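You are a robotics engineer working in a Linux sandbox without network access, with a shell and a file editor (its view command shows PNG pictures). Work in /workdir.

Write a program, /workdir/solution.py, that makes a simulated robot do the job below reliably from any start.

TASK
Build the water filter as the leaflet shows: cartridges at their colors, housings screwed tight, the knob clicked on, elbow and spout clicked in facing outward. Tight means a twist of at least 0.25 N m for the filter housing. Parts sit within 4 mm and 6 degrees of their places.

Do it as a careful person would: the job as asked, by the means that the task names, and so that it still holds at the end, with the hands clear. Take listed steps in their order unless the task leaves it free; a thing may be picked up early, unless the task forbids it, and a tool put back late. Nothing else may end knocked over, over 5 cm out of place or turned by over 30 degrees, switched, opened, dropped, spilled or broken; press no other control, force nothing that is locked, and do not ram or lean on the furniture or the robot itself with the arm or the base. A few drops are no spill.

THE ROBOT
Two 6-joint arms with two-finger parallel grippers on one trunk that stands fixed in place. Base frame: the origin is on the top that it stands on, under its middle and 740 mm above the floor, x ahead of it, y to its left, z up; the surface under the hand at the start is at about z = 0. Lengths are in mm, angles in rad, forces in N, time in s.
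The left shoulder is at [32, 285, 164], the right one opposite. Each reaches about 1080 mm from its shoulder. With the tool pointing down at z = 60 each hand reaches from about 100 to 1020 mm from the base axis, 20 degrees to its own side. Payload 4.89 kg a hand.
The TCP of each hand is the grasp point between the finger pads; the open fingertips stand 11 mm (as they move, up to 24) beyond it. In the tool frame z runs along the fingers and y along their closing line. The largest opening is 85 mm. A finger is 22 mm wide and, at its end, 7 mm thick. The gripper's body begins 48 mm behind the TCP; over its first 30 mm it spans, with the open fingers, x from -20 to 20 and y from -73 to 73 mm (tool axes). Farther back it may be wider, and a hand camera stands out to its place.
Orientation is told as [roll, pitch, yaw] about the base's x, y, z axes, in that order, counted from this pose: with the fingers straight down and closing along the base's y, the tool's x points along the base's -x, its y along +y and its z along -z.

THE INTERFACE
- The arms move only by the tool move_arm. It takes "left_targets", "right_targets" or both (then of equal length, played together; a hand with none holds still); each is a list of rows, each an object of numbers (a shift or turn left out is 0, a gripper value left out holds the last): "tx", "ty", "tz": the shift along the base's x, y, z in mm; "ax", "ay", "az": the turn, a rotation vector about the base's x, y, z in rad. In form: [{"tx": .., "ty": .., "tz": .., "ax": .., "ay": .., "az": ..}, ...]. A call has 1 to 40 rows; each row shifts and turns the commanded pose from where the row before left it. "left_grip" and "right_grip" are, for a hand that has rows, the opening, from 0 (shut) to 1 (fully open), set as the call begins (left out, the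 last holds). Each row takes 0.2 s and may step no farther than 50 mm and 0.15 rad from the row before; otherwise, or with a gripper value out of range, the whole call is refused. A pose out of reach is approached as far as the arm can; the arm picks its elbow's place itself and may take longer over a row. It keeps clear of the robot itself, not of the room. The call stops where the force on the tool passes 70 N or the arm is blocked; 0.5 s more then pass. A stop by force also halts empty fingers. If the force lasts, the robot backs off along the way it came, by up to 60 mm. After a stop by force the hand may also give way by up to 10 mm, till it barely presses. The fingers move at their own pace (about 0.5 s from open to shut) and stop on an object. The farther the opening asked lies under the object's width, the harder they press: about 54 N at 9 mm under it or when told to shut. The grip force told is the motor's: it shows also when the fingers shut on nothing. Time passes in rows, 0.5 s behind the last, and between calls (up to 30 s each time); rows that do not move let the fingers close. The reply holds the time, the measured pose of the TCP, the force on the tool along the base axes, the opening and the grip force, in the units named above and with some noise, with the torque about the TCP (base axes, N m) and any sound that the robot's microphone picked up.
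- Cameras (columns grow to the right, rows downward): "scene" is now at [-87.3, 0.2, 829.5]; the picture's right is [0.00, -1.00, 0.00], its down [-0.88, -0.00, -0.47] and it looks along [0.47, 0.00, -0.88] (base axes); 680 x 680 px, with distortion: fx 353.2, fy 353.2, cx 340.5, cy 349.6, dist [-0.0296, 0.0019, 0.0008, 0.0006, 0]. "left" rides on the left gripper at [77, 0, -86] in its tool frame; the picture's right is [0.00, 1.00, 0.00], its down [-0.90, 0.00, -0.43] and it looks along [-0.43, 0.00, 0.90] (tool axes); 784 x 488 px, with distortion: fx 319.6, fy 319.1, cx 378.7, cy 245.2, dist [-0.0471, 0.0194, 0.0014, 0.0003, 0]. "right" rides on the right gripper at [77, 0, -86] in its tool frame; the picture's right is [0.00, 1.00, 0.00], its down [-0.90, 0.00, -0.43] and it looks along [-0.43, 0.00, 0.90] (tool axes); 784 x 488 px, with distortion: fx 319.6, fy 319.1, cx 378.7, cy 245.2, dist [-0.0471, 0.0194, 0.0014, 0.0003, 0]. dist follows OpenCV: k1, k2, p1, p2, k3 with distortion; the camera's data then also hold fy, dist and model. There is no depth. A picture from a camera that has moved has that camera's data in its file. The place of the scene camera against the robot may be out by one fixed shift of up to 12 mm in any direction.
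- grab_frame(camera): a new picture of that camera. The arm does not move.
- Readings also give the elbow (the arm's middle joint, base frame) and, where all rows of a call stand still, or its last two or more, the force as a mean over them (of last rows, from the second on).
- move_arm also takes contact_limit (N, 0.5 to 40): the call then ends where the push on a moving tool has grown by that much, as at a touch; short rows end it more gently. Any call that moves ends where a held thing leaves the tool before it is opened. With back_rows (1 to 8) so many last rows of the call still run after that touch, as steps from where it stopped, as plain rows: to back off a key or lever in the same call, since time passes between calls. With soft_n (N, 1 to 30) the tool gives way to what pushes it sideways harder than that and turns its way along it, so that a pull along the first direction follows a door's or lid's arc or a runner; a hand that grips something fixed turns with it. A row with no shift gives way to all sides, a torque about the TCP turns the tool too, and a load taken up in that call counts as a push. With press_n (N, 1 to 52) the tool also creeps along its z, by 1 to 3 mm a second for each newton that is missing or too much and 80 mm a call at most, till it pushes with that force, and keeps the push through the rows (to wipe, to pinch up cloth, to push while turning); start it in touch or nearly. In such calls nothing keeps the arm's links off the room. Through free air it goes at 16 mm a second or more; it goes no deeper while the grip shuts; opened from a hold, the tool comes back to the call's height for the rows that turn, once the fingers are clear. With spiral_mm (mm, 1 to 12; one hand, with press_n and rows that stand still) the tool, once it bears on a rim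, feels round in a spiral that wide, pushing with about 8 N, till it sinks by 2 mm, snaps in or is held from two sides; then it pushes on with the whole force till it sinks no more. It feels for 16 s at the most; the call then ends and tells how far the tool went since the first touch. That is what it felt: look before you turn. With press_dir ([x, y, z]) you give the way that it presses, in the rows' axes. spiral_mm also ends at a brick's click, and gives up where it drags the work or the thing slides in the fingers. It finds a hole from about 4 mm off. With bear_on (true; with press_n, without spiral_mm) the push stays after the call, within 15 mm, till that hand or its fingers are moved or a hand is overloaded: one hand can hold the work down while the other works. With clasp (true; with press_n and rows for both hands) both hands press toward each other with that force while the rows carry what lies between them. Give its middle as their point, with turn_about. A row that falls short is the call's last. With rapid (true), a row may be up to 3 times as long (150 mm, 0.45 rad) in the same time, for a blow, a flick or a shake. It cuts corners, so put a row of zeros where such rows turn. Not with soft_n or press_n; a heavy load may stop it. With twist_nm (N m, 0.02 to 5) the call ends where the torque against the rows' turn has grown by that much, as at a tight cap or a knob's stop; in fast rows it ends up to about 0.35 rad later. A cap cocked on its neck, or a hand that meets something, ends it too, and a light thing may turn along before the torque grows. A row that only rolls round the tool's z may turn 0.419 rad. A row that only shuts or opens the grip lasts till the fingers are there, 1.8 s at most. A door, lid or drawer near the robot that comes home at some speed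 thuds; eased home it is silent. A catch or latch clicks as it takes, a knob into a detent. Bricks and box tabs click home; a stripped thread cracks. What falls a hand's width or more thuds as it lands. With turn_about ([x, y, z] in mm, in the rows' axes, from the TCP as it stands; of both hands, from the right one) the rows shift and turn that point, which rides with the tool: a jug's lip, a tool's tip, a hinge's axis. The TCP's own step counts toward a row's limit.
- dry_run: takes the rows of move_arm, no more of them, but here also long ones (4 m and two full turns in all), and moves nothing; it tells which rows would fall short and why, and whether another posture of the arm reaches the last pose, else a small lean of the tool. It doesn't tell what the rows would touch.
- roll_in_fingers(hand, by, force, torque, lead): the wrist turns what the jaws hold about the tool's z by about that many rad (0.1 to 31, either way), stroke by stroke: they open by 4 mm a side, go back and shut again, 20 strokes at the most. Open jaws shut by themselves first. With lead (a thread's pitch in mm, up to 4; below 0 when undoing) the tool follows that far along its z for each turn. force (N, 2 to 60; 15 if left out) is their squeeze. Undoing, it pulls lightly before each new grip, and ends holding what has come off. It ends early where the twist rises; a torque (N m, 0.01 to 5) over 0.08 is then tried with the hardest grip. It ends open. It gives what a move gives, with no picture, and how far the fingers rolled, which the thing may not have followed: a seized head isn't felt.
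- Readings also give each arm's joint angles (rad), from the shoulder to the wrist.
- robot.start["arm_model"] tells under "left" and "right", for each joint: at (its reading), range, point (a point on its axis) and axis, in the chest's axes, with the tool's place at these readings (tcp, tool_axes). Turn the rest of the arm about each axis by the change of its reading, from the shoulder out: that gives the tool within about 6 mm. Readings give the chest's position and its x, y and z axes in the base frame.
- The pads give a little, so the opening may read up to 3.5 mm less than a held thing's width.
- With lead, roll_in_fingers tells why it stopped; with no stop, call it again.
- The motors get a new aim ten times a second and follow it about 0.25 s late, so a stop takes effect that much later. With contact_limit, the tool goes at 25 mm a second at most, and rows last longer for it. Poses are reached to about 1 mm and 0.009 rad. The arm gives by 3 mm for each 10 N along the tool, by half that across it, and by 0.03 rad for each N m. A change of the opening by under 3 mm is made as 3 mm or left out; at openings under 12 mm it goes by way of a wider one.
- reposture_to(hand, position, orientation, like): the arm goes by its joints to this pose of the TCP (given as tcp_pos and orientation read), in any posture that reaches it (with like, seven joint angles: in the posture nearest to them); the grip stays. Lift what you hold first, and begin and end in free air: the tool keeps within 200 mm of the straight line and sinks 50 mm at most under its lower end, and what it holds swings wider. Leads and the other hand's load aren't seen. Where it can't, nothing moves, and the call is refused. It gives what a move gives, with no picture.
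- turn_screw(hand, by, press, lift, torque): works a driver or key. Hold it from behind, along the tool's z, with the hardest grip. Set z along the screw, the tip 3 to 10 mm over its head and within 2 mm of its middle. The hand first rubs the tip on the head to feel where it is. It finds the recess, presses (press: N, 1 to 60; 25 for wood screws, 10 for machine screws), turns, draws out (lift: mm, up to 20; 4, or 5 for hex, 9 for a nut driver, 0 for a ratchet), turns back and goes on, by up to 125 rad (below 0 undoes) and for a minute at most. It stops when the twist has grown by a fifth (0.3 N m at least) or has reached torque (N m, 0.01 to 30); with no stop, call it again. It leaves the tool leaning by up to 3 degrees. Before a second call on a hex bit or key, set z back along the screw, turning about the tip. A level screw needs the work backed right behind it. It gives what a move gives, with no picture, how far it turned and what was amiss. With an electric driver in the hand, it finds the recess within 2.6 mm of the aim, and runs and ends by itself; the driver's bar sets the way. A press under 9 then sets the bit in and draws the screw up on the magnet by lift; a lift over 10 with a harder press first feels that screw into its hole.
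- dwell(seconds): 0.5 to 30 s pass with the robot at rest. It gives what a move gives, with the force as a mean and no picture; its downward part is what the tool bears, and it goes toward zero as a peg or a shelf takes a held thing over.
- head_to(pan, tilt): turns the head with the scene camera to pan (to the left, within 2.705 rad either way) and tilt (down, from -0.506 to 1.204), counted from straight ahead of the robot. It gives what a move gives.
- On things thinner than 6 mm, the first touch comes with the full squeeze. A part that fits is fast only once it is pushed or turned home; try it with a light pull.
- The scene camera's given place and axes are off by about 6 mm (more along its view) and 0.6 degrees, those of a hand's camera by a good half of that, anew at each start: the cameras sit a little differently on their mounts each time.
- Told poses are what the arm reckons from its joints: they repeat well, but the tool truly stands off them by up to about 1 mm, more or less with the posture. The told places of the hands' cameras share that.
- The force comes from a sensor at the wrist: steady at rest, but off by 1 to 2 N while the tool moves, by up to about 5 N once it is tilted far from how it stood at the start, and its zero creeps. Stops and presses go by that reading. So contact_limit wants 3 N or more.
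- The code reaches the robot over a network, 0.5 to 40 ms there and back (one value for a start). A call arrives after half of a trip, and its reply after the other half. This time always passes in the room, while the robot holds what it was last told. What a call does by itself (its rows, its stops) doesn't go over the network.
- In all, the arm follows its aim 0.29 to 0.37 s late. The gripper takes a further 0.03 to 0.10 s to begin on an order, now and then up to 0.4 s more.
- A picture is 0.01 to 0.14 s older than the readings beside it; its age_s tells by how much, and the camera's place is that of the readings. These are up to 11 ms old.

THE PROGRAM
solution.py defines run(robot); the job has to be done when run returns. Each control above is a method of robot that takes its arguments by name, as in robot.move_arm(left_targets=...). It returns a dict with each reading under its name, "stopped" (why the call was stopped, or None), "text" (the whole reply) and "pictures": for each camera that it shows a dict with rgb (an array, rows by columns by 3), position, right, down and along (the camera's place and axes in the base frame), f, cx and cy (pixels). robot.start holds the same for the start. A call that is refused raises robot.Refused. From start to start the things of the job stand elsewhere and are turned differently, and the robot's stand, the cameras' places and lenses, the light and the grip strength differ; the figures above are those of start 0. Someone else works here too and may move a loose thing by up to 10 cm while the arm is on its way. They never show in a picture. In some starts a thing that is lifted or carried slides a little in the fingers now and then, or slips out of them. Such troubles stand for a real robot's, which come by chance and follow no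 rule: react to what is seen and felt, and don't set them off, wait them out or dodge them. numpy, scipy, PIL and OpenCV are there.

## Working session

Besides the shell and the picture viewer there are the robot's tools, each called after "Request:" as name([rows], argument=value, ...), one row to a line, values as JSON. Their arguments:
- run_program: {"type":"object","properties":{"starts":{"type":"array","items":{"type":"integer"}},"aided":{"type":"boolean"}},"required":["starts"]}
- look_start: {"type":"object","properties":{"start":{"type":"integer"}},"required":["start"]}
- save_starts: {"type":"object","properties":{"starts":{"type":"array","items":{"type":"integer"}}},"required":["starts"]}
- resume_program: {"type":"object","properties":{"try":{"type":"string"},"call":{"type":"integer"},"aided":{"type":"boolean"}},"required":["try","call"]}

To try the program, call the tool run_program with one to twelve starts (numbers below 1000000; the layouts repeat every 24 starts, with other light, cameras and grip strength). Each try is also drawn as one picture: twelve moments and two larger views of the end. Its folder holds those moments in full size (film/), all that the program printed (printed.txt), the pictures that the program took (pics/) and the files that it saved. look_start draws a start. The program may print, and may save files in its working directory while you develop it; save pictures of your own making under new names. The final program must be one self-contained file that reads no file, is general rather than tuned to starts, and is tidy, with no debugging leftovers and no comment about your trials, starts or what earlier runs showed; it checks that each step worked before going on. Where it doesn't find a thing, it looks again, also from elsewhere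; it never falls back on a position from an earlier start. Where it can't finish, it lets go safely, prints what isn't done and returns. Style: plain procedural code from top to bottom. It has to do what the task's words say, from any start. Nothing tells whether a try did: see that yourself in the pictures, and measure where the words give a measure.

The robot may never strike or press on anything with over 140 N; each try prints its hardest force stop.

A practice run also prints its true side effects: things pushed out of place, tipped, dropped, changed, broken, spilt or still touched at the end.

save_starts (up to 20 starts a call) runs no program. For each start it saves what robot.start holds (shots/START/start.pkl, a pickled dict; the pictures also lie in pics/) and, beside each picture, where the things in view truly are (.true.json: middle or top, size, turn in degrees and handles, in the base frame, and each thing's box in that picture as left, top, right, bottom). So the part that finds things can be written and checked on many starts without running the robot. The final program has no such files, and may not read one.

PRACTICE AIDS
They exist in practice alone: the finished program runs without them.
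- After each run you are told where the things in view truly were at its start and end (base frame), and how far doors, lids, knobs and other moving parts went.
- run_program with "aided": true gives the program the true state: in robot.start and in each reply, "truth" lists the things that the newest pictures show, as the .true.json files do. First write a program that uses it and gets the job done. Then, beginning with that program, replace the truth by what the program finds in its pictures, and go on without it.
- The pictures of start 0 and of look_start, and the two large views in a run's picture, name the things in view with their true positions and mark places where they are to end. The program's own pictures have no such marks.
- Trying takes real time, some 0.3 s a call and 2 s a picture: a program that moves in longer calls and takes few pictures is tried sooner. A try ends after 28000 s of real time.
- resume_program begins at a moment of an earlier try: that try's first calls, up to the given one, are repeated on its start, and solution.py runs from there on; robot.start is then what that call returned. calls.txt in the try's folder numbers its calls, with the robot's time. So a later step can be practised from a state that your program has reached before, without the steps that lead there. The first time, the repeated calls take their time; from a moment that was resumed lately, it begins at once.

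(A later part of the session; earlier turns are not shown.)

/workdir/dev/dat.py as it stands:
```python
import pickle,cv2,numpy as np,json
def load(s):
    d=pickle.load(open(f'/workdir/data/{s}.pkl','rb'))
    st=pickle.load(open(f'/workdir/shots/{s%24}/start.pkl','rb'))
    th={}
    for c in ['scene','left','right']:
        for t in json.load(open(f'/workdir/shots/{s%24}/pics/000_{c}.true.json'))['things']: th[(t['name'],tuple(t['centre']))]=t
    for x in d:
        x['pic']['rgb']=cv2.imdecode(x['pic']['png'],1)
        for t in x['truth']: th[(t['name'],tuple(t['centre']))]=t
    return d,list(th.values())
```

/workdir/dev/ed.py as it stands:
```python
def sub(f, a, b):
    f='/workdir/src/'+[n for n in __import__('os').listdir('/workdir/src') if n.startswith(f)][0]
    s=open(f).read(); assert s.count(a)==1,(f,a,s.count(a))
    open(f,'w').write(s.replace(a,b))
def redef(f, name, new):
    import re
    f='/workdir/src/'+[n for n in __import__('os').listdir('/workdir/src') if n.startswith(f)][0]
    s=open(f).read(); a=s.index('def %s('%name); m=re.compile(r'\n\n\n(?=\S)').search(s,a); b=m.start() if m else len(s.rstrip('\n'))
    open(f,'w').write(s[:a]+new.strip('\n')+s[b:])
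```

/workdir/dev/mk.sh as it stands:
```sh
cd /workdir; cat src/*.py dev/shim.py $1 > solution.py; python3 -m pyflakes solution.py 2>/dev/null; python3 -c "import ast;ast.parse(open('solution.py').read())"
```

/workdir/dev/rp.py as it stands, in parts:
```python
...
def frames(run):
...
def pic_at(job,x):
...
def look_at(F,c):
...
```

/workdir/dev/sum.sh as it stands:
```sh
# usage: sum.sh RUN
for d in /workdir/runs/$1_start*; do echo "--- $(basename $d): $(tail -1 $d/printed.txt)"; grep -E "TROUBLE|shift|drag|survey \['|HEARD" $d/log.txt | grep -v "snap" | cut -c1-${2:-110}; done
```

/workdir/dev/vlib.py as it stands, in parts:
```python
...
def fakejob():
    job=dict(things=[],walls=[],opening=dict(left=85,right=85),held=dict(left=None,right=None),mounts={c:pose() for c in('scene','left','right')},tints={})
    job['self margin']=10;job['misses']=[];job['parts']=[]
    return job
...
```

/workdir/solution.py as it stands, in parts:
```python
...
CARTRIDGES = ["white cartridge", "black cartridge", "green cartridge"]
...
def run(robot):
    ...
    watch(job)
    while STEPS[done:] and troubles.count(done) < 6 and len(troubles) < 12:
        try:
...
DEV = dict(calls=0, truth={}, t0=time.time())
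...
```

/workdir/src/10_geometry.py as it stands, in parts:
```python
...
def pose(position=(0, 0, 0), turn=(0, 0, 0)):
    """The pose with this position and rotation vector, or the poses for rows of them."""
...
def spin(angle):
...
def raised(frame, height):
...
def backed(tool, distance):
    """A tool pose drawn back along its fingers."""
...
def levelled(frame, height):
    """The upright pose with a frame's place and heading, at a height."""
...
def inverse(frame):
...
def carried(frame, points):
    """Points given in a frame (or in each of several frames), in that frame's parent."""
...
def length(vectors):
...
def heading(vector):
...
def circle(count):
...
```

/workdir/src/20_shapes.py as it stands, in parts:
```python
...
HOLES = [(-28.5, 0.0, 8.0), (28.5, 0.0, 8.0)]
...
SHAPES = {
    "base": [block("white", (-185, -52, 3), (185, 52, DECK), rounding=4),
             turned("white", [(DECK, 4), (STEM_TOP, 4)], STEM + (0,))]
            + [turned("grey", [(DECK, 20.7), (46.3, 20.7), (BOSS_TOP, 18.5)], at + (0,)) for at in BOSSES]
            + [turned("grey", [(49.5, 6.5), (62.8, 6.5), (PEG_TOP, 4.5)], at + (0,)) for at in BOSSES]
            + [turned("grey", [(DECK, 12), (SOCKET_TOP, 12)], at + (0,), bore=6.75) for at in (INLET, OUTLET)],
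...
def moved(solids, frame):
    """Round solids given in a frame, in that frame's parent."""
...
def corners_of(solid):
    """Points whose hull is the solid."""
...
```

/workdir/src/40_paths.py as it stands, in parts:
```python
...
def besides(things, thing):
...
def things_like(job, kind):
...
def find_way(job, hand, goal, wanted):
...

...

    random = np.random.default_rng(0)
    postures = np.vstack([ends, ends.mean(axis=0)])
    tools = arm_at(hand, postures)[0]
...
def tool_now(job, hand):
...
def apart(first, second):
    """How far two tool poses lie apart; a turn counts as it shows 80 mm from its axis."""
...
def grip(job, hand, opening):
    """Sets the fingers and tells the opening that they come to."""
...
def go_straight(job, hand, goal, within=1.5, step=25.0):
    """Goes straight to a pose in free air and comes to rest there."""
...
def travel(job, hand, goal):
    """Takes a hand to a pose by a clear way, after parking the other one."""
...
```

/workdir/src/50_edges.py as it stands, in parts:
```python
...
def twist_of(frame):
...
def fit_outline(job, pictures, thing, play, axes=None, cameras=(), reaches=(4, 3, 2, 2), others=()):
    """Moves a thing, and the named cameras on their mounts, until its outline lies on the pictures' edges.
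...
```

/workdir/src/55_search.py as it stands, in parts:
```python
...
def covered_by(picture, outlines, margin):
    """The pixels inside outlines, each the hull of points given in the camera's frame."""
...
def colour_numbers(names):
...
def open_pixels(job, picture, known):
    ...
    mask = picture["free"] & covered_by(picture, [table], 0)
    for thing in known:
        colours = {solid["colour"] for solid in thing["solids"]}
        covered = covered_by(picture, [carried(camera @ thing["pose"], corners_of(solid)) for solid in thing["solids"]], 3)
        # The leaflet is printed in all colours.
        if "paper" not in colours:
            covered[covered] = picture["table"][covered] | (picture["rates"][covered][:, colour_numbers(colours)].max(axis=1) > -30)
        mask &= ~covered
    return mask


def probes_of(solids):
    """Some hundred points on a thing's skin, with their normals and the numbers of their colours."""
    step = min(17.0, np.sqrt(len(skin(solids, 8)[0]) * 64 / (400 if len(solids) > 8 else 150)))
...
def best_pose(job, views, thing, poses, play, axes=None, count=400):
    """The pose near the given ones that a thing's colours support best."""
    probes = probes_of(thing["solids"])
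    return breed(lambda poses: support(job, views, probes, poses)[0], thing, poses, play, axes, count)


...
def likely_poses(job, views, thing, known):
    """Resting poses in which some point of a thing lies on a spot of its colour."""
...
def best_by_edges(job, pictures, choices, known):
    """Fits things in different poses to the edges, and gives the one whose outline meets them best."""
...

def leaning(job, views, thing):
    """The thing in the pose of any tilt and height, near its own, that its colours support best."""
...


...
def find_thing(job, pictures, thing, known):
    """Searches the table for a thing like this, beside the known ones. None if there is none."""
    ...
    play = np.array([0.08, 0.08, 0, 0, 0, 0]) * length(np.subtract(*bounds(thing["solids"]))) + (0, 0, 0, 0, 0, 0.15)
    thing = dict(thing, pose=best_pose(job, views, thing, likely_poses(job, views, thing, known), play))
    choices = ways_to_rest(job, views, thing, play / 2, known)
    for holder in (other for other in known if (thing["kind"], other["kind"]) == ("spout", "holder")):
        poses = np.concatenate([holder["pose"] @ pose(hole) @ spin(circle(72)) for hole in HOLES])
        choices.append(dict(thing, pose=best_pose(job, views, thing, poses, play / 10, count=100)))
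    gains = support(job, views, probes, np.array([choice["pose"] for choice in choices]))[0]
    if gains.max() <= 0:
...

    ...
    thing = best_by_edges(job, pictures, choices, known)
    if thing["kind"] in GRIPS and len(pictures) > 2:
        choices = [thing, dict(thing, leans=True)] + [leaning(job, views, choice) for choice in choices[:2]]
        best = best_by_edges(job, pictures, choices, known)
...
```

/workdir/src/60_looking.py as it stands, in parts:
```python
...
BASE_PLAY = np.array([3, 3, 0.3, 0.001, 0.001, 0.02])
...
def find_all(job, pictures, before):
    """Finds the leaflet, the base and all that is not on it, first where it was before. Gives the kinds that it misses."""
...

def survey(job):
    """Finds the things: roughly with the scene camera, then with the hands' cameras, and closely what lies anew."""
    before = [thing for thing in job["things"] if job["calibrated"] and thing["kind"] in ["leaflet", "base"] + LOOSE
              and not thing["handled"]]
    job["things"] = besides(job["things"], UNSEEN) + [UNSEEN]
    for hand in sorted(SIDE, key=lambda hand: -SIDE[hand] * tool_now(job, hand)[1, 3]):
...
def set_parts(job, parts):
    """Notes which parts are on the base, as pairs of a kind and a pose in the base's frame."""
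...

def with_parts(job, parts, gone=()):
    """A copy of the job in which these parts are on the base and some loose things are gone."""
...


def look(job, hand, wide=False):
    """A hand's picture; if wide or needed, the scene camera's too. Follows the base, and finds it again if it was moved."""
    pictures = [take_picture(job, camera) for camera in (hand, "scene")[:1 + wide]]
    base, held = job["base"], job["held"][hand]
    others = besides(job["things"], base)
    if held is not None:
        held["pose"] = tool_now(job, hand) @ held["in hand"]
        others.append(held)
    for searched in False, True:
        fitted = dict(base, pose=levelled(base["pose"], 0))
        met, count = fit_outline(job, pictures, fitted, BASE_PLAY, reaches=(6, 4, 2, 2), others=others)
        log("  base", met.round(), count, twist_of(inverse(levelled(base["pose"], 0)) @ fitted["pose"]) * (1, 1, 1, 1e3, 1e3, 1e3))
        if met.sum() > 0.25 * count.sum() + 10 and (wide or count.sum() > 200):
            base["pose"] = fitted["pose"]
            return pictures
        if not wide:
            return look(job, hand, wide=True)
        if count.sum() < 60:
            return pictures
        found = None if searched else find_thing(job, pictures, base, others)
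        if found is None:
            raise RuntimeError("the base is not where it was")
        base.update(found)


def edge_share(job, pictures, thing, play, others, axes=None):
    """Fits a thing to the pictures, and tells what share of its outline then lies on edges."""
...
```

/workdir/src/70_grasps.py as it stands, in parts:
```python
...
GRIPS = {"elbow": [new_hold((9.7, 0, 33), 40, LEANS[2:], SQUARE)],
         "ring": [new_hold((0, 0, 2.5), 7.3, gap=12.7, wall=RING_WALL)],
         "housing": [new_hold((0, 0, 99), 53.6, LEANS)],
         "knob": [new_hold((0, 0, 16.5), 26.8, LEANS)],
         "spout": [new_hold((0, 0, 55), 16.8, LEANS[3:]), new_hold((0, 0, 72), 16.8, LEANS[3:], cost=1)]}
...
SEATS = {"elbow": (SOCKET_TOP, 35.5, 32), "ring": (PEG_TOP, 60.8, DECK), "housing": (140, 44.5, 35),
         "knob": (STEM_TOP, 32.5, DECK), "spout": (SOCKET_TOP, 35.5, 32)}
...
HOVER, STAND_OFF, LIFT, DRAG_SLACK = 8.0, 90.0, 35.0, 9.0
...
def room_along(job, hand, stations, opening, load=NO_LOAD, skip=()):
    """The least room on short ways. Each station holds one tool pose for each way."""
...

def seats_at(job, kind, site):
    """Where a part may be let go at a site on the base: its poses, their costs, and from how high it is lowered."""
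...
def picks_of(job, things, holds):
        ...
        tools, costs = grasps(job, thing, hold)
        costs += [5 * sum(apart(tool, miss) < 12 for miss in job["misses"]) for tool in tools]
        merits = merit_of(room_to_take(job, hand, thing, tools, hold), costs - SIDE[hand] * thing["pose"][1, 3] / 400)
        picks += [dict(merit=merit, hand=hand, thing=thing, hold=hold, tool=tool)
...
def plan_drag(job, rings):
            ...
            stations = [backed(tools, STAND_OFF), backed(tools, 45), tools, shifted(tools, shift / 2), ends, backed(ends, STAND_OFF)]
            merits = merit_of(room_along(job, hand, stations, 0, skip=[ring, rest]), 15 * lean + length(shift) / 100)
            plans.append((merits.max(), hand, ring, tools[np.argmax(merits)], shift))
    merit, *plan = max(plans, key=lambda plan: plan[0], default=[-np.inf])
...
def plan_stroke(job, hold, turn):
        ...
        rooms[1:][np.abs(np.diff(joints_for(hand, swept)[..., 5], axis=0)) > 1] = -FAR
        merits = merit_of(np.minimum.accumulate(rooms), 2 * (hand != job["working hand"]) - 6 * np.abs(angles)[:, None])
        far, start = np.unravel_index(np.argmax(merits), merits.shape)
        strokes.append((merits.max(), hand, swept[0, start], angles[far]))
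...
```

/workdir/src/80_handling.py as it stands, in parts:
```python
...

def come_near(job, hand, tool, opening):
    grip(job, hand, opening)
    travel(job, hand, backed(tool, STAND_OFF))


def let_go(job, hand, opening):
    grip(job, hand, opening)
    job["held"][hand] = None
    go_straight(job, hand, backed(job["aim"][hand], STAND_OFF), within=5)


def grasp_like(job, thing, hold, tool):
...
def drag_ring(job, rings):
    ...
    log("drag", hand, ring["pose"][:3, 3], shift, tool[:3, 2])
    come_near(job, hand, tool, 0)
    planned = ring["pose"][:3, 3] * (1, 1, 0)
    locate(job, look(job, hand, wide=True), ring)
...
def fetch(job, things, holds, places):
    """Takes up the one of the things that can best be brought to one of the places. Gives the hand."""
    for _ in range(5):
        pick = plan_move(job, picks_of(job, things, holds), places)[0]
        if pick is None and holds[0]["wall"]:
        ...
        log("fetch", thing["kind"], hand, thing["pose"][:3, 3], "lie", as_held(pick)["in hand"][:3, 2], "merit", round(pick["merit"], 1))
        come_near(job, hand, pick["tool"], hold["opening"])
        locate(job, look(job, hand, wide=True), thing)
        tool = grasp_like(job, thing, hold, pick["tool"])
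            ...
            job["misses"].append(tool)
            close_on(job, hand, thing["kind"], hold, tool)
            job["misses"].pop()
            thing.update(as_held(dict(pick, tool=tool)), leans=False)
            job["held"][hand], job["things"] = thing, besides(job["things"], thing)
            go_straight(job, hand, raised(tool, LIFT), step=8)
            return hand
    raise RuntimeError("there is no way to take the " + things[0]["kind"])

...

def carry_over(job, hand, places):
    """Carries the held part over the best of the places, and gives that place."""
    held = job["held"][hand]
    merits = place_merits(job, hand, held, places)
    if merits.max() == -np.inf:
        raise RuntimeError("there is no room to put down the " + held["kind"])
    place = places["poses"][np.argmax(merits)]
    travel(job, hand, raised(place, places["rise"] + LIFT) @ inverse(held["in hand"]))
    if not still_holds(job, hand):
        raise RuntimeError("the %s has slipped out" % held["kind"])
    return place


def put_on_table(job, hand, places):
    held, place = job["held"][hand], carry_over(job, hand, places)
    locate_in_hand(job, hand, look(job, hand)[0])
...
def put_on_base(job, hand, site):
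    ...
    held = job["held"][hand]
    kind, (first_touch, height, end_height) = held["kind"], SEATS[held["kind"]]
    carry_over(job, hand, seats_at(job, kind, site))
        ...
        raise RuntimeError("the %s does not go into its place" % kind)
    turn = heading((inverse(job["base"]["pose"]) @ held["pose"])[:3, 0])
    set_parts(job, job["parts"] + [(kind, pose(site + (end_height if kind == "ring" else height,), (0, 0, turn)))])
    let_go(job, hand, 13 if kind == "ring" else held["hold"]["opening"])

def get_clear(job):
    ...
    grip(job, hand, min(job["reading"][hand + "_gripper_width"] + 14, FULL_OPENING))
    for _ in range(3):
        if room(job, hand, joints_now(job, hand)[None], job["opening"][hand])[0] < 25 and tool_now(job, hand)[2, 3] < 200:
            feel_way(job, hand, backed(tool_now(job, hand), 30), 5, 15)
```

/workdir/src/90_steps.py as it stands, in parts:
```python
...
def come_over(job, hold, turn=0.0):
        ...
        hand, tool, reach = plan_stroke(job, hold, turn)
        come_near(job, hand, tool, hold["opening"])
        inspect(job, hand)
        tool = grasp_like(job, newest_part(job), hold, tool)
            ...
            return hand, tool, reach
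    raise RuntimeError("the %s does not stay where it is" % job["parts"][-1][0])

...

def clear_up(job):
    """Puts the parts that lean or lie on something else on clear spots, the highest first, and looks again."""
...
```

```bash
cd /workdir && cat > /tmp/e6.py <<'EOF'
exec(open('/workdir/dev/ed.py').read())
sub('55','''    for thing in known:
        colours = {solid["colour"] for solid in thing["solids"]}
        covered = covered_by(picture, [carried(camera @ thing["pose"], corners_of(solid)) for solid in thing["solids"]], 3)
        # The leaflet is printed in all colours.
        if "paper" not in colours:
            covered[covered] = picture["table"][covered] | (picture["rates"][covered][:, colour_numbers(colours)].max(axis=1) > -30)
        mask &= ~covered
    return mask
''','''    for thing in known:
        own = {solid["colour"] for solid in SHAPES[thing["kind"]]}
        for colour in {solid["colour"] for solid in thing["solids"]}:
            solids = [solid for solid in thing["solids"] if solid["colour"] == colour]
            covered = covered_by(picture, [carried(camera @ thing["pose"], corners_of(solid)) for solid in solids], 3)
            # The leaflet is printed in all colours.
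            if own != {"paper"}:
                rates = picture["rates"][covered][:, colour_numbers(own | {colour})]
                covered[covered] = picture["table"][covered] | (rates.max(axis=1) > -30)
            mask &= ~covered
    return mask
''')
sub('55','''    thing = dict(thing, pose=best_pose(job, views, thing, likely_poses(job, views, thing, known), play))
''','''    poses = [*likely_poses(job, views, thing, known), *(other["pose"] for other in things_like(job, kind))]
    thing = dict(thing, pose=best_pose(job, views, thing, np.array(poses), play))
''')
sub('55','''    for holder in (other for other in known if (thing["kind"], other["kind"]) == ("spout", "holder")):
        poses = np.concatenate([holder["pose"] @ pose(hole) @ spin(circle(72)) for hole in HOLES])
        choices.append(dict(thing, pose=best_pose(job, views, thing, poses, play / 10, count=100)))
''','''    for foot in stands_for(job, kind, known):
        choices.append(dict(thing, pose=best_pose(job, views, thing, foot @ spin(circle(72)), play / 10, count=100)))
''')
sub('55','''    probes = probes_of(thing["solids"])
    play = np.array([0.08''','''    kind, probes = thing["kind"], probes_of(thing["solids"])
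    play = np.array([0.08''')
sub('55','''    if thing["kind"] in GRIPS and len(pictures) > 2:
        choices = [thing, ''','''    if kind in GRIPS and len(pictures) > 2:
        choices = [thing, ''')
sub('55','''def leaning(''','''def stands_for(job, kind, known):
    """Where the foot of a part may stand other than on the table: in the holder or, if it is the next part, at its site."""
    feet = [other["pose"] @ pose(hole) for other in known for hole in HOLES if (kind, other["kind"]) == ("spout", "holder")]
    return feet + [job["base"]["pose"] @ pose(site + (SEATS[kind][2] + 2,))
                   for next_kind, site in STEPS[len(job["parts"]):][:1] if next_kind == kind]


def leaning(''')
redef('60','look','''def look(job, hand, wide=False):
    """A hand's picture; if wide or needed, the scene camera's too. Follows the base, and finds it again if it was moved."""
    pictures = [take_picture(job, camera) for camera in (hand, "scene")[:1 + wide]]
    base, held = job["base"], job["held"][hand]
    others = besides(job["things"], base)
    if held is not None:
        held["pose"] = tool_now(job, hand) @ held["in hand"]
        others.append(held)
    fitted = dict(base, pose=levelled(base["pose"], 0))
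    met, count = fit_outline(job, pictures, fitted, BASE_PLAY, reaches=(6, 4, 2, 2), others=others).sum(axis=1)
    log("  base", round(met), count, twist_of(inverse(levelled(base["pose"], 0)) @ fitted["pose"]) * (1, 1, 1, 1e3, 1e3, 1e3))
    if not wide and (met < 0.43 * count or count < 200):
        return look(job, hand, wide=True)
    if count < 60:
        return pictures
    if met < 0.43 * count:
        found = find_thing(job, pictures, base, others)
        fitted = best_by_edges(job, pictures, [fitted, found or fitted], others)
        log("  BASE searched", fitted is found, twist_of(inverse(levelled(base["pose"], 0)) @ fitted["pose"]) * (1, 1, 1, 1e3, 1e3, 1e3))
        if edge_share(job, pictures, fitted, BASE_PLAY, others) < 0.3:
            raise RuntimeError("the base is not where it was")
    base["pose"] = fitted["pose"]
    return pictures
''')
sub('60','''def with_parts(''','''def add_part(job, thing, site):
    """Notes that a thing has been put at a site on the base."""
    _, highest, lowest = SEATS[thing["kind"]]
    found = inverse(job["base"]["pose"]) @ thing["pose"]
    height = lowest if thing["kind"] == "ring" else np.clip(found[2, 3], lowest, highest)
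    set_parts(job, job["parts"] + [(thing["kind"], pose(site + (height,), (0, 0, heading(found[:3, 0]))))])
    job["things"] = besides(job["things"], thing)


def with_parts(''')
sub('80','''    turn = heading((inverse(job["base"]["pose"]) @ held["pose"])[:3, 0])
    set_parts(job, job["parts"] + [(kind, pose(site + (end_height if kind == "ring" else height,), (0, 0, turn)))])
''','''    add_part(job, held, site)
''')
sub('80','(first_touch, height, end_height) = held','(first_touch, height, _) = held')
sub('80','''            thing.update(as_held(dict(pick, tool=tool)), leans=False)
            job["held"][hand], job["things"] = thing, besides(job["things"], thing)
            go_straight(job, hand, raised(tool, LIFT), step=8)
            return hand
''','''            job["misses"].pop()
            thing.update(as_held(dict(pick, tool=tool)), leans=False)
            job["held"][hand], job["things"] = thing, besides(job["things"], thing)
            return hand
''')
sub('80','''            close_on(job, hand, thing["kind"], hold, tool)
            job["misses"].pop()
''','''            close_on(job, hand, thing["kind"], hold, tool)
            if feel_way(job, hand, raised(tool, LIFT), 5, 8) > 3:
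                feel_way(job, hand, tool, 3)
                raise RuntimeError("the %s does not come up" % thing["kind"])
''')
sub('80','''        come_near(job, hand, pick["tool"], hold["opening"])
''','''        if not come_near(job, hand, pick["tool"], hold["opening"]):
            continue
''')
redef('80','come_near','''def come_near(job, hand, tool, opening):
    """Brings a hand before a tool pose. If there is no way, that pose is shunned from now on and False is told."""
    grip(job, hand, opening)
    try:
        travel(job, hand, backed(tool, STAND_OFF))
    except NoWay:
        log("  no way", hand, tool[:3, 3])
        job["misses"] += [tool, tool]
        return False
    return True
''')
sub('80','''    come_near(job, hand, tool, 0)
''','''    if not come_near(job, hand, tool, 0):
        return
''')
sub('80','for _ in range(5):\n        pick =','for _ in range(7):\n        pick =')
redef('80','carry_over','''def carry_over(job, hand, places):
    """Carries the held part over the best of the places that there is a way to, and gives that place."""
    held = job["held"][hand]
    merits = place_merits(job, hand, held, places)
    for place in places["poses"][np.argsort(-merits)[:min(5, np.sum(merits > -np.inf))]]:
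        try:
            travel(job, hand, raised(place, places["rise"] + LIFT) @ inverse(held["in hand"]))
        except NoWay:
            log("  no way", hand, place[:3, 3])
            continue
        if not still_holds(job, hand):
            raise RuntimeError("the %s has slipped out" % held["kind"])
        return place
    raise RuntimeError("there is no room to put down the " + held["kind"])
''')
sub('90','''        come_near(job, hand, tool, hold["opening"])
        inspect''','''        if not come_near(job, hand, tool, hold["opening"]):
            continue
        inspect''')
sub('90','''    for _ in range(3):
        hand, tool, reach = plan_stroke''','''    for _ in range(5):
        hand, tool, reach = plan_stroke''')
sub('90','''"the %s does not stay where it is"''','''"no hand comes over the %s"''')
sub('70','''        costs += [5 * sum(apart(tool, miss) < 12 for miss in job["misses"]) for tool in tools]
''','''        costs += miss_costs(job, tools)
''')
sub('70','''def seats_at(''','''def miss_costs(job, tools):
    """What tool poses cost for being like those that have failed before."""
    return np.array([5.0 * sum(apart(tool, miss) < 20 for miss in job["misses"]) for tool in tools])


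def seats_at(''')
sub('70','''            merits = merit_of(room_along(job, hand, stations, 0, skip=[ring, rest]), 15 * lean + length(shift) / 100)
''','''            costs = 15 * lean + length(shift) / 100 + miss_costs(job, tools)
            merits = merit_of(room_along(job, hand, stations, 0, skip=[ring, rest]), costs)
''')
sub('70','''        merits = merit_of(np.minimum.accumulate(rooms), 2 * (hand != job["working hand"]) - 6 * np.abs(angles)[:, None])
''','''        costs = 2 * (hand != job["working hand"]) - 6 * np.abs(angles)[:, None] + miss_costs(job, swept[0])
        merits = merit_of(np.minimum.accumulate(rooms), costs)
''')
sub('40','random = np.random.default_rng(0)\n    postures','random = np.random.default_rng([wanted, len(job["misses"]), job["surveys"]])\n    postures')
sub('90','''def clear_up(job):''','''def count_in(job):
    """Counts the next part as put on the base if it is found at its site."""
    for kind, site in STEPS[len(job["parts"]):][:1]:
        for thing in things_like(job, kind):
            found = inverse(job["base"]["pose"]) @ thing["pose"]
            aside = length(found[:2, 3] - site)
            if aside < 15 if kind == "ring" else aside < 4 and found[2, 2] > 0.99 and found[2, 3] < SEATS[kind][1] + 4:
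                log("count in", kind)
                return add_part(job, thing, site)


def clear_up(job):''')
sub('90','''            survey(job)
            clear_up(job)
''','''            survey(job)
            if len(job["parts"]) == done:
                count_in(job)
            clear_up(job)
''')
EOF
python3 /tmp/e6.py; sed -n '/^def fetch/,/^def still_holds/p' src/80_handling.py; sed -i "s/job\['misses'\]=\[\];job\['parts'\]=\[\]/job['misses']=[];job['parts']=[];job['surveys']=0/" dev/vlib.py
cat > /tmp/v.py <<'EOF'
exec(open('/workdir/dev/rp.py').read())
def log(*a): print(*a)
F=frames('046_start37');job,P,h,held=look_at(F,517);x=F[517]
take_picture=lambda job,c:P[0]
look(job,h,wide=True);b=job['base']['pose'];print(b[:3,3],np.degrees(heading(b[:3,0])))
F=frames('046_start36');job=pickle.load(open('runs/046_start36/job145.pkl','rb'));job['held']=dict(left=None,right=None);P=[]
for c in F:
    if 145<c<=174: job['reading']=F[c]['before'];P.append(pic_at(job,F[c]))
def log(*a):
    if 'found' in a[0]: print(*a)
print(find_all(job,P,[t for t in job['things'] if t['kind']!='prop' and not t['handled']]))
EOF
python3 /tmp/v.py
```

```text
def fetch(job, things, holds, places):
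    """Takes up the one of the things that can best be brought to one of the places. Gives the hand."""
    for _ in range(7):
        pick = plan_move(job, picks_of(job, things, holds), places)[0]
        if pick is None and holds[0]["wall"]:
            drag_ring(job, things)
            continue
        if pick is None:
            break
        hand, thing, hold = pick["hand"], pick["thing"], pick["hold"]
        thing["handled"] = True
        log("fetch", thing["kind"], hand, thing["pose"][:3, 3], "lie", as_held(pick)["in hand"][:3, 2], "merit", round(pick["merit"], 1))
        if not come_near(job, hand, pick["tool"], hold["opening"]):
            continue
        locate(job, look(job, hand, wide=True), thing)
        tool = grasp_like(job, thing, hold, pick["tool"])
        if tool is not None and room_to_take(job, hand, thing, tool[None], hold)[0] > 0.5:
            job["misses"].append(tool)
            close_on(job, hand, thing["kind"], hold, tool)
            if feel_way(job, hand, raised(tool, LIFT), 5, 8) > 3:
                feel_way(job, hand, tool, 3)
                raise RuntimeError("the %s does not come up" % thing["kind"])
            job["misses"].pop()
            thing.update(as_held(dict(pick, tool=tool)), leans=False)
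            job["held"][hand], job["things"] = thing, besides(job["things"], thing)
            return hand
    raise RuntimeError("there is no way to take the " + things[0]["kind"])


def still_holds(job, hand):
  base 531 1802.0 [ -0.24  -4.15  -0.26  -0.26   0.02 -10.4 ]
  found base False [ 257.65 -138.85   79.9 ] (np.float64(0.3592122974404438), np.float64(87558.125)) 0.5558909577345914
  BASE searched False [ -0.46  -7.32  -0.3   -0.06   0.26 -42.22]
[ 255.15 -136.62   -0.64] 138.97894244879325
  found ring True [313.82 107.57  31.66] (np.float64(0.8660936831643726), np.float64(4132.7152099609375)) 0.7190241495768229
  found spout False [402.95   3.22   9.95] (np.float64(0.7386506010856316), np.float64(13408.757568359375)) 0.46680669856250734
[]
```

```bash
cd /workdir && python3 - <<'EOF'
exec(open('/workdir/dev/ed.py').read())
sub('80','''                feel_way(job, hand, tool, 3)
                raise RuntimeError("the %s does not come up"''','''                raise RuntimeError("the %s does not come up"''')
EOF
cat > dev/x8.py <<'EOF'

# the whole job with deliberate drops
_move = move
def move(job, hand, goals, *a, **k):
    held = job['held'][hand]
    if held is not None and len(goals) > 4 and not k and len(job['parts']) < 12:
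        rng = DEV.setdefault('rng', np.random.default_rng(int(abs(job['base']['pose'][0, 3] * 1000))))
        todo = DEV.setdefault('todo', ['elbow', 'spout', 'ring', 'housing', rng.choice(CARTRIDGES + ['knob'] * 2)])
        if held['kind'] in todo and not DEV.get('calm') and (held['kind'] not in ('ring', 'housing') or rng.uniform() < 0.5):
            todo.remove(held['kind'])
            n = int(rng.uniform(0.1, 1.0) * (len(goals) - 2)) + 1
            _move(job, hand, goals[:n], *a, **k)
            log('DROP', held['kind'], tool_now(job, hand)[:3, 3])
            _move(job, hand, goals[n:n + 2] + [goals[min(n + 1, len(goals) - 1)]] * 5, opening=min(85, job['opening'][hand] + 12))
            DEV['calm'] = True
            return 'dropped'
    return _move(job, hand, goals, *a, **k)
_add_part = add_part
def add_part(*a):
    DEV['calm'] = False
    return _add_part(*a)
EOF
sh dev/mk.sh dev/x8.py; sed -i 's/len(troubles) < 12/len(troubles) < 20/' solution.py; sed -i 's/TROUBLE|shift|drag|survey/DROP|clear up|count in|no way|BASE|TROUBLE|shift|drag|survey/' dev/sum.sh
```

```text
(no output)
```

Request:
run_program(starts=[44,45,46,47,35,37,26,56], aided=true)

```text
start 44: the program ran to its end; ended at 1744 s after 724 calls; force stops 0; side effects: none; picture: runs/047_start44/film.png
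truly, at the start (base frame, mm): water filter base middle [304.0, 62.0, 33.0], turned 150.0 degrees; seal ring middle [146.0, -129.0, 15.0], turned -87.0 degrees; white filter cartridge middle [267.0, 253.0, 45.0], turned 73.0 degrees; seal ring middle [151.0, -214.0, 15.0], turned -87.0 degrees; seal ring middle [155.0, -298.0, 15.0], turned -87.0 degrees; green filter cartridge middle [211.0, 334.0, 45.0], turned -4.0 degrees; filter housing middle [374.0, 397.0, 28.0], turned 161.0 degrees; filter housing middle [411.0, 494.0, 28.0], turned -12.0 degrees; filter housing middle [446.0, 299.0, 28.0], turned -6.0 degrees; inlet elbow middle [318.0, -210.0, 9.0], turned -116.0 degrees; flow knob middle [321.0, -128.0, 11.0], turned -137.0 degrees; filter spout middle [578.0, -244.0, 10.0], turned 38.0 degrees; water filter leaflet middle [641.0, 90.0, 133.0], turned -90.0 degrees; spout holder middle [447.0, -245.0, 11.0], turned -90.0 degrees
truly, at the end (base frame, mm): water filter base middle [304.0, 62.0, 33.0], turned 150.0 degrees; seal ring middle [390.0, 11.0, 32.0], turned 179.0 degrees; white filter cartridge middle [389.0, 11.0, 95.0], turned -8.0 degrees; black filter cartridge middle [312.0, 56.0, 95.0], turned 16.0 degrees; seal ring middle [233.0, 102.0, 32.0], turned -26.0 degrees; green filter cartridge middle [234.0, 101.0, 95.0], turned 173.0 degrees; filter housing middle [234.0, 102.0, 92.0], turned 38.0 degrees; filter housing middle [390.0, 12.0, 92.0], turned 70.0 degrees; filter housing middle [312.0, 57.0, 92.0], turned 135.0 degrees; inlet elbow middle [451.0, -24.0, 55.0], turned 150.0 degrees; flow knob middle [185.0, 161.0, 41.0], turned -34.0 degrees; filter spout middle [135.0, 131.0, 113.0], turned 152.0 degrees
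Trouble: the right arm was stopped on its way. Looking again.
Trouble: the left arm was stopped on its way. Looking again.
Trouble: the left arm was stopped on its way. Looking again.
Trouble: the left arm was stopped on its way. Looking again.
The filter is built.

start 45: the program ran to its end; ended at 443 s after 136 calls; force stops 0; side effects: none; picture: runs/047_start45/film.png
truly, at the start (base frame, mm): water filter base middle [287.0, -140.0, 33.0], turned -13.0 degrees; seal ring middle [244.0, -311.0, 15.0], turned -92.0 degrees; white filter cartridge middle [212.0, 85.0, 45.0], turned -28.0 degrees; seal ring middle [241.0, -395.0, 15.0], turned -92.0 degrees; black filter cartridge middle [254.0, 398.0, 45.0], turned 167.0 degrees; seal ring middle [238.0, -479.0, 15.0], turned -92.0 degrees; green filter cartridge middle [120.0, 179.0, 45.0], turned -76.0 degrees; filter housing middle [369.0, 64.0, 28.0], turned -92.0 degrees; filter housing middle [274.0, 249.0, 28.0], turned 82.0 degrees; filter housing middle [412.0, 212.0, 28.0], turned 20.0 degrees; inlet elbow middle [428.0, -294.0, 9.0], turned 72.0 degrees; flow knob middle [306.0, -276.0, 11.0], turned 88.0 degrees; filter spout middle [444.0, -447.0, 10.0], turned -16.0 degrees; water filter leaflet middle [643.0, -104.0, 133.0], turned -88.0 degrees; spout holder middle [483.0, -433.0, 11.0], turned -71.0 degrees; seal rest middle [241.0, -395.0, 6.0], turned -92.0 degrees
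truly, at the end (base frame, mm): water filter base middle [287.0, -140.0, 33.0], turned -13.0 degrees; seal ring middle [244.0, -311.0, 15.0], turned -92.0 degrees; white filter cartridge middle [212.0, 85.0, 45.0], turned -28.0 degrees; seal ring middle [241.0, -395.0, 15.0], turned -92.0 degrees; black filter cartridge middle [254.0, 398.0, 45.0], turned 167.0 degrees; seal ring middle [238.0, -479.0, 15.0], turned -92.0 degrees; green filter cartridge middle [120.0, 179.0, 45.0], turned -76.0 degrees; filter housing middle [369.0, 64.0, 28.0], turned -92.0 degrees; filter housing middle [274.0, 249.0, 28.0], turned 82.0 degrees; filter housing middle [412.0, 212.0, 28.0], turned 20.0 degrees; inlet elbow middle [135.0, -120.0, 39.0], turned -34.0 degrees; flow knob middle [306.0, -276.0, 11.0], turned 88.0 degrees; filter spout middle [444.0, -447.0, 10.0], turned -16.0 degrees
Trouble: the right arm was stopped on its way. Looking again.
Trouble: there is no way to take the elbow. Looking again.
Trouble: there is no way to take the elbow. Looking again.
Trouble: there is no way to take the elbow. Looking again.
Trouble: there is no way to take the elbow. Looking again.
Trouble: there is no way to take the elbow. Looking again.
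Not done: elbow, ring, ring, ring, white cartridge, black cartridge, green cartridge, housing, housing, housing, knob, spout

start 46: the program ran to its end; ended at 2087 s after 799 calls; force stops 0; side effects: none; picture: runs/047_start46/film.png
truly, at the start (base frame, mm): water filter base middle [324.0, -10.0, 33.0], turned 46.0 degrees; seal ring middle [159.0, -276.0, 15.0], turned -53.0 degrees; white filter cartridge middle [260.0, 237.0, 45.0], turned -76.0 degrees; seal ring middle [210.0, -343.0, 15.0], turned -53.0 degrees; black filter cartridge middle [225.0, 436.0, 45.0], turned -51.0 degrees; green filter cartridge middle [244.0, 366.0, 45.0], turned 137.0 degrees; filter housing middle [417.0, 247.0, 28.0], turned 121.0 degrees; filter housing middle [457.0, 423.0, 28.0], turned -135.0 degrees; filter housing middle [551.0, 265.0, 28.0], turned -110.0 degrees; inlet elbow middle [555.0, -309.0, 9.0], turned -102.0 degrees; flow knob middle [437.0, -253.0, 11.0], turned 163.0 degrees; filter spout middle [622.0, -389.0, 10.0], turned 117.0 degrees; water filter leaflet middle [618.0, -34.0, 133.0], turned -92.0 degrees; spout holder middle [450.0, -344.0, 11.0], turned -97.0 degrees
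truly, at the end (base frame, mm): water filter base middle [324.0, -10.0, 33.0], turned 46.0 degrees; seal ring middle [254.0, -81.0, 32.0], turned 149.0 degrees; white filter cartridge middle [254.0, -82.0, 95.0], turned 91.0 degrees; seal ring middle [316.0, -18.0, 32.0], turned -107.0 degrees; black filter cartridge middle [316.0, -18.0, 95.0], turned -25.0 degrees; seal ring middle [380.0, 47.0, 32.0], turned -54.0 degrees; green filter cartridge middle [380.0, 47.0, 95.0], turned -3.0 degrees; filter housing middle [317.0, -17.0, 92.0], turned 71.0 degrees; filter housing middle [254.0, -82.0, 92.0], turned -94.0 degrees; filter housing middle [379.0, 47.0, 92.0], turned -117.0 degrees; inlet elbow middle [204.0, -133.0, 55.0], turned 45.0 degrees; flow knob middle [437.0, -253.0, 11.0], turned 163.0 degrees; filter spout middle [419.0, -298.0, 10.0], turned -18.0 degrees
Trouble: the right arm was stopped on its way. Looking again.
Trouble: the left arm was stopped on its way. Looking again.
Trouble: the left arm was stopped on its way. Looking again.
Trouble: there is no way to take the knob. Looking again.
Trouble: there is no way to take the knob. Looking again.
Trouble: there is no way to take the knob. Looking again.
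Trouble: there is no way to take the knob. Looking again.
Trouble: there is no way to take the knob. Looking again.
Trouble: there is no way to take the knob. Looking again.
Not done: knob, spout

start 47: the program ran to its end; ended at 3602 s after 1631 calls; force stops 0; side effects: none; picture: runs/047_start47/film.png
truly, at the start (base frame, mm): water filter base middle [280.0, 44.0, 33.0], turned 145.0 degrees; seal ring middle [249.0, -190.0, 15.0], turned -88.0 degrees; white filter cartridge middle [244.0, 251.0, 45.0], turned -92.0 degrees; seal ring middle [252.0, -274.0, 15.0], turned -88.0 degrees; seal ring middle [255.0, -358.0, 15.0], turned -88.0 degrees; green filter cartridge middle [201.0, 362.0, 45.0], turned 53.0 degrees; filter housing middle [389.0, 326.0, 28.0], turned 128.0 degrees; filter housing middle [361.0, 482.0, 28.0], turned 16.0 degrees; filter housing middle [498.0, 496.0, 28.0], turned -4.0 degrees; inlet elbow middle [530.0, -181.0, 9.0], turned 100.0 degrees; flow knob middle [313.0, -197.0, 11.0], turned 61.0 degrees; filter spout middle [456.0, -380.0, 10.0], turned 36.0 degrees; water filter leaflet middle [603.0, 91.0, 133.0], turned -84.0 degrees; spout holder middle [447.0, -245.0, 11.0], turned -90.0 degrees; seal rest middle [252.0, -274.0, 6.0], turned -88.0 degrees
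truly, at the end (base frame, mm): water filter base middle [276.0, 44.0, 33.0], turned 145.0 degrees; seal ring middle [285.0, 37.0, 32.0], turned -87.0 degrees; white filter cartridge middle [358.0, -15.0, 95.0], turned 96.0 degrees; seal ring middle [358.0, -15.0, 32.0], turned -54.0 degrees; black filter cartridge middle [285.0, 37.0, 95.0], turned -21.0 degrees; seal ring middle [211.0, 89.0, 32.0], turned -13.0 degrees; green filter cartridge middle [211.0, 90.0, 95.0], turned 46.0 degrees; filter housing middle [285.0, 38.0, 92.0], turned 49.0 degrees; filter housing middle [358.0, -14.0, 92.0], turned 138.0 degrees; filter housing middle [211.0, 90.0, 92.0], turned -90.0 degrees; inlet elbow middle [416.0, -56.0, 55.0], turned 145.0 degrees; flow knob middle [440.0, 14.0, 13.0], turned -55.0 degrees; filter spout middle [200.0, -82.0, 10.0], turned 45.0 degrees
Trouble: the right arm was stopped on its way. Looking again.
Trouble: the left arm was stopped on its way. Looking again.
Trouble: the left arm was stopped on its way. Looking again.
Trouble: the housing does not go into its place. Looking again.
Trouble: the housing does not go into its place. Looking again.
Trouble: the housing does not go into its place. Looking again.
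Trouble: the housing does not go into its place. Looking again.
Trouble: something is in the way to the housing. Looking again.
Trouble: the right arm was stopped on its way. Looking again.
Trouble: there is no way to take the knob. Looking again.
Trouble: there is no way to take the knob. Looking again.
Trouble: there is no way to take the knob. Looking again.
Trouble: there is no way to take the knob. Looking again.
Trouble: there is no way to take the knob. Looking again.
Not done: knob, spout

start 35: the program ran to its end; ended at 843 s after 303 calls; force stops 0; side effects: none; picture: runs/047_start35/film.png
truly, at the start (base frame, mm): water filter base middle [301.0, 101.0, 33.0], turned -67.0 degrees; seal ring middle [297.0, -143.0, 15.0], turned -99.0 degrees; white filter cartridge middle [237.0, 377.0, 45.0], turned -11.0 degrees; seal ring middle [283.0, -226.0, 15.0], turned -99.0 degrees; seal ring middle [269.0, -310.0, 15.0], turned -99.0 degrees; filter housing middle [389.0, 362.0, 57.0], turned -81.0 degrees; filter housing middle [384.0, 494.0, 57.0], turned -115.0 degrees; filter housing middle [498.0, 437.0, 28.0], turned -94.0 degrees; inlet elbow middle [392.0, -358.0, 9.0], turned 59.0 degrees; flow knob middle [382.0, -242.0, 11.0], turned 80.0 degrees; filter spout middle [423.0, -399.0, 10.0], turned 39.0 degrees; water filter leaflet middle [571.0, 69.0, 133.0], turned -93.0 degrees; spout holder middle [447.0, -245.0, 11.0], turned -90.0 degrees; seal rest middle [283.0, -226.0, 6.0], turned -99.0 degrees
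truly, at the end (base frame, mm): water filter base middle [301.0, 101.0, 33.0], turned -67.0 degrees; seal ring middle [297.0, -143.0, 15.0], turned -99.0 degrees; white filter cartridge middle [237.0, 377.0, 45.0], turned -11.0 degrees; seal ring middle [330.0, 35.0, 45.0], turned -170.0 degrees; black filter cartridge middle [192.0, 462.0, 45.0], turned 89.0 degrees; seal ring middle [263.0, 192.0, 33.0], turned 113.0 degrees; green filter cartridge middle [266.0, 458.0, 45.0], turned -58.0 degrees; filter housing middle [389.0, 362.0, 57.0], turned -81.0 degrees; filter housing middle [384.0, 494.0, 57.0], turned -115.0 degrees; filter housing middle [498.0, 437.0, 28.0], turned -94.0 degrees; inlet elbow middle [235.0, 258.0, 55.0], turned -67.0 degrees; flow knob middle [382.0, -242.0, 11.0], turned 80.0 degrees; filter spout middle [199.0, -159.0, 10.0], turned 134.0 degrees
Trouble: the right arm was stopped on its way. Looking again.
Trouble: the right arm was stopped on its way. Looking again.
Trouble: no hand gets at a ring. Looking again.
Trouble: no hand gets at a ring. Looking again.
Trouble: no hand gets at a ring. Looking again.
Trouble: no hand gets at a ring. Looking again.
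Trouble: no hand gets at a ring. Looking again.
Not done: ring, ring, white cartridge, black cartridge, green cartridge, housing, housing, housing, knob, spout

start 37: the program ran to its end; ended at 1001 s after 352 calls; force stops 0; side effects: none; picture: runs/047_start37/film.png
truly, at the start (base frame, mm): water filter base middle [246.0, -143.0, 33.0], turned 141.0 degrees; seal ring middle [259.0, -411.0, 15.0], turned -65.0 degrees; white filter cartridge middle [108.0, 88.0, 45.0], turned 120.0 degrees; seal ring middle [296.0, -487.0, 15.0], turned -65.0 degrees; black filter cartridge middle [189.0, 228.0, 45.0], turned 148.0 degrees; seal ring middle [332.0, -563.0, 15.0], turned -65.0 degrees; green filter cartridge middle [183.0, 320.0, 45.0], turned 58.0 degrees; filter housing middle [330.0, 198.0, 28.0], turned -61.0 degrees; filter housing middle [435.0, 277.0, 28.0], turned -95.0 degrees; filter housing middle [540.0, 236.0, 28.0], turned 75.0 degrees; inlet elbow middle [566.0, -394.0, 9.0], turned -78.0 degrees; flow knob middle [372.0, -333.0, 11.0], turned 94.0 degrees; filter spout middle [478.0, -435.0, 19.0], turned -163.0 degrees; spout holder middle [447.0, -445.0, 11.0], turned -90.0 degrees; water filter leaflet middle [579.0, -84.0, 133.0], turned -96.0 degrees; seal rest middle [296.0, -487.0, 6.0], turned -65.0 degrees
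truly, at the end (base frame, mm): water filter base middle [246.0, -143.0, 33.0], turned 141.0 degrees; seal ring middle [259.0, -411.0, 15.0], turned -65.0 degrees; white filter cartridge middle [108.0, 88.0, 45.0], turned 120.0 degrees; seal ring middle [306.0, -463.0, 11.0], turned -20.0 degrees; black filter cartridge middle [189.0, 228.0, 45.0], turned 148.0 degrees; seal ring middle [324.0, -205.0, 33.0], turned -28.0 degrees; green filter cartridge middle [183.0, 320.0, 45.0], turned 58.0 degrees; filter housing middle [330.0, 198.0, 28.0], turned -61.0 degrees; filter housing middle [435.0, 277.0, 28.0], turned -95.0 degrees; filter housing middle [301.0, 422.0, 28.0], turned 40.0 degrees; inlet elbow middle [379.0, -251.0, 55.0], turned 141.0 degrees; flow knob middle [372.0, -333.0, 11.0], turned 94.0 degrees; filter spout middle [240.0, 99.0, 10.0], turned -135.0 degrees
Trouble: the right arm was stopped on its way. Looking again.
Trouble: the right arm was stopped on its way. Looking again.
Trouble: something is in the way to the ring. Looking again.
Trouble: the right arm finds no clear way. Looking again.
Trouble: something is in the way to the ring. Looking again.
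Trouble: something is in the way to the ring. Looking again.
Trouble: the fingers missed the ring. Looking again.
Not done: ring, ring, white cartridge, black cartridge, green cartridge, housing, housing, housing, knob, spout

start 26: the program ran to its end; ended at 2066 s after 869 calls; force stops 0; side effects: none; picture: runs/047_start26/film.png
truly, at the start (base frame, mm): water filter base middle [316.0, 82.0, 33.0], turned -48.0 degrees; seal ring middle [178.0, -195.0, 15.0], turned -67.0 degrees; white filter cartridge middle [180.0, 347.0, 45.0], turned -129.0 degrees; seal ring middle [211.0, -273.0, 15.0], turned -67.0 degrees; black filter cartridge middle [215.0, 460.0, 45.0], turned 104.0 degrees; seal ring middle [244.0, -350.0, 15.0], turned -67.0 degrees; green filter cartridge middle [297.0, 487.0, 45.0], turned 95.0 degrees; filter housing middle [344.0, 357.0, 57.0], turned -63.0 degrees; filter housing middle [476.0, 509.0, 28.0], turned 177.0 degrees; filter housing middle [479.0, 339.0, 28.0], turned -11.0 degrees; inlet elbow middle [430.0, -142.0, 9.0], turned 87.0 degrees; flow knob middle [341.0, -228.0, 11.0], turned 8.0 degrees; filter spout middle [432.0, -405.0, 10.0], turned -46.0 degrees; water filter leaflet middle [627.0, 50.0, 133.0], turned -94.0 degrees; spout holder middle [447.0, -245.0, 11.0], turned -90.0 degrees
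truly, at the end (base frame, mm): water filter base middle [315.0, 85.0, 33.0], turned -48.0 degrees; white filter cartridge middle [249.0, 160.0, 95.0], turned 71.0 degrees; seal ring middle [309.0, 93.0, 32.0], turned 151.0 degrees; black filter cartridge middle [309.0, 93.0, 95.0], turned -148.0 degrees; green filter cartridge middle [368.0, 25.0, 95.0], turned -59.0 degrees; filter housing middle [368.0, 25.0, 92.0], turned -69.0 degrees; filter housing middle [248.0, 160.0, 92.0], turned 51.0 degrees; filter housing middle [308.0, 92.0, 92.0], turned 35.0 degrees; inlet elbow middle [201.0, 213.0, 55.0], turned -49.0 degrees; flow knob middle [396.0, -46.0, 41.0], turned -89.0 degrees; filter spout middle [452.0, -34.0, 113.0], turned -49.0 degrees
Trouble: the right arm was stopped on its way. Looking again.
Trouble: the left arm was stopped on its way. Looking again.
Trouble: the left arm was stopped on its way. Looking again.
Trouble: the right arm was stopped on its way. Looking again.
Trouble: the fingers missed the knob. Looking again.
Trouble: the right arm was stopped on its way. Looking again.
The filter is built.

start 56: the program ran to its end; ended at 1652 s after 680 calls; force stops 0; side effects: none; picture: runs/047_start56/film.png
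truly, at the start (base frame, mm): water filter base middle [276.0, -30.0, 33.0], turned -141.0 degrees; white filter cartridge middle [215.0, 268.0, 45.0], turned -78.0 degrees; black filter cartridge middle [199.0, 422.0, 45.0], turned 157.0 degrees; green filter cartridge middle [315.0, 337.0, 45.0], turned 85.0 degrees; filter housing middle [434.0, 244.0, 28.0], turned -130.0 degrees; filter housing middle [479.0, 379.0, 28.0], turned 122.0 degrees; filter housing middle [548.0, 264.0, 28.0], turned -64.0 degrees; inlet elbow middle [454.0, -238.0, 9.0], turned -15.0 degrees; flow knob middle [332.0, -258.0, 11.0], turned -162.0 degrees; filter spout middle [582.0, -399.0, 10.0], turned -58.0 degrees; water filter leaflet middle [621.0, -22.0, 133.0], turned -91.0 degrees; spout holder middle [447.0, -345.0, 11.0], turned -90.0 degrees
truly, at the end (base frame, mm): water filter base middle [277.0, -27.0, 33.0], turned -141.0 degrees; seal ring middle [353.0, 36.0, 32.0], turned -5.0 degrees; white filter cartridge middle [354.0, 37.0, 95.0], turned -94.0 degrees; seal ring middle [284.0, -20.0, 32.0], turned 177.0 degrees; black filter cartridge middle [284.0, -20.0, 95.0], turned 93.0 degrees; seal ring middle [214.0, -77.0, 33.0], turned 91.0 degrees; green filter cartridge middle [215.0, -77.0, 95.0], turned -8.0 degrees; filter housing middle [284.0, -21.0, 92.0], turned -99.0 degrees; filter housing middle [713.0, 327.0, 27.0], turned -172.0 degrees; filter housing middle [354.0, 36.0, 92.0], turned 80.0 degrees; inlet elbow middle [410.0, 80.0, 55.0], turned -143.0 degrees; flow knob middle [332.0, -258.0, 11.0], turned -162.0 degrees; filter spout middle [582.0, -399.0, 10.0], turned -58.0 degrees
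Trouble: the left arm was stopped on its way. Looking again.
Trouble: the left arm was stopped on its way. Looking again.
Trouble: the left arm was stopped on its way. Looking again.
Trouble: there is no way to take the housing. Looking again.
Trouble: there is no way to take the housing. Looking again.
Trouble: there is no way to take the housing. Looking again.
Trouble: there is no way to take the housing. Looking again.
Trouble: there is no way to take the housing. Looking again.
Trouble: there is no way to take the housing. Looking again.
Not done: housing, knob, spout
```

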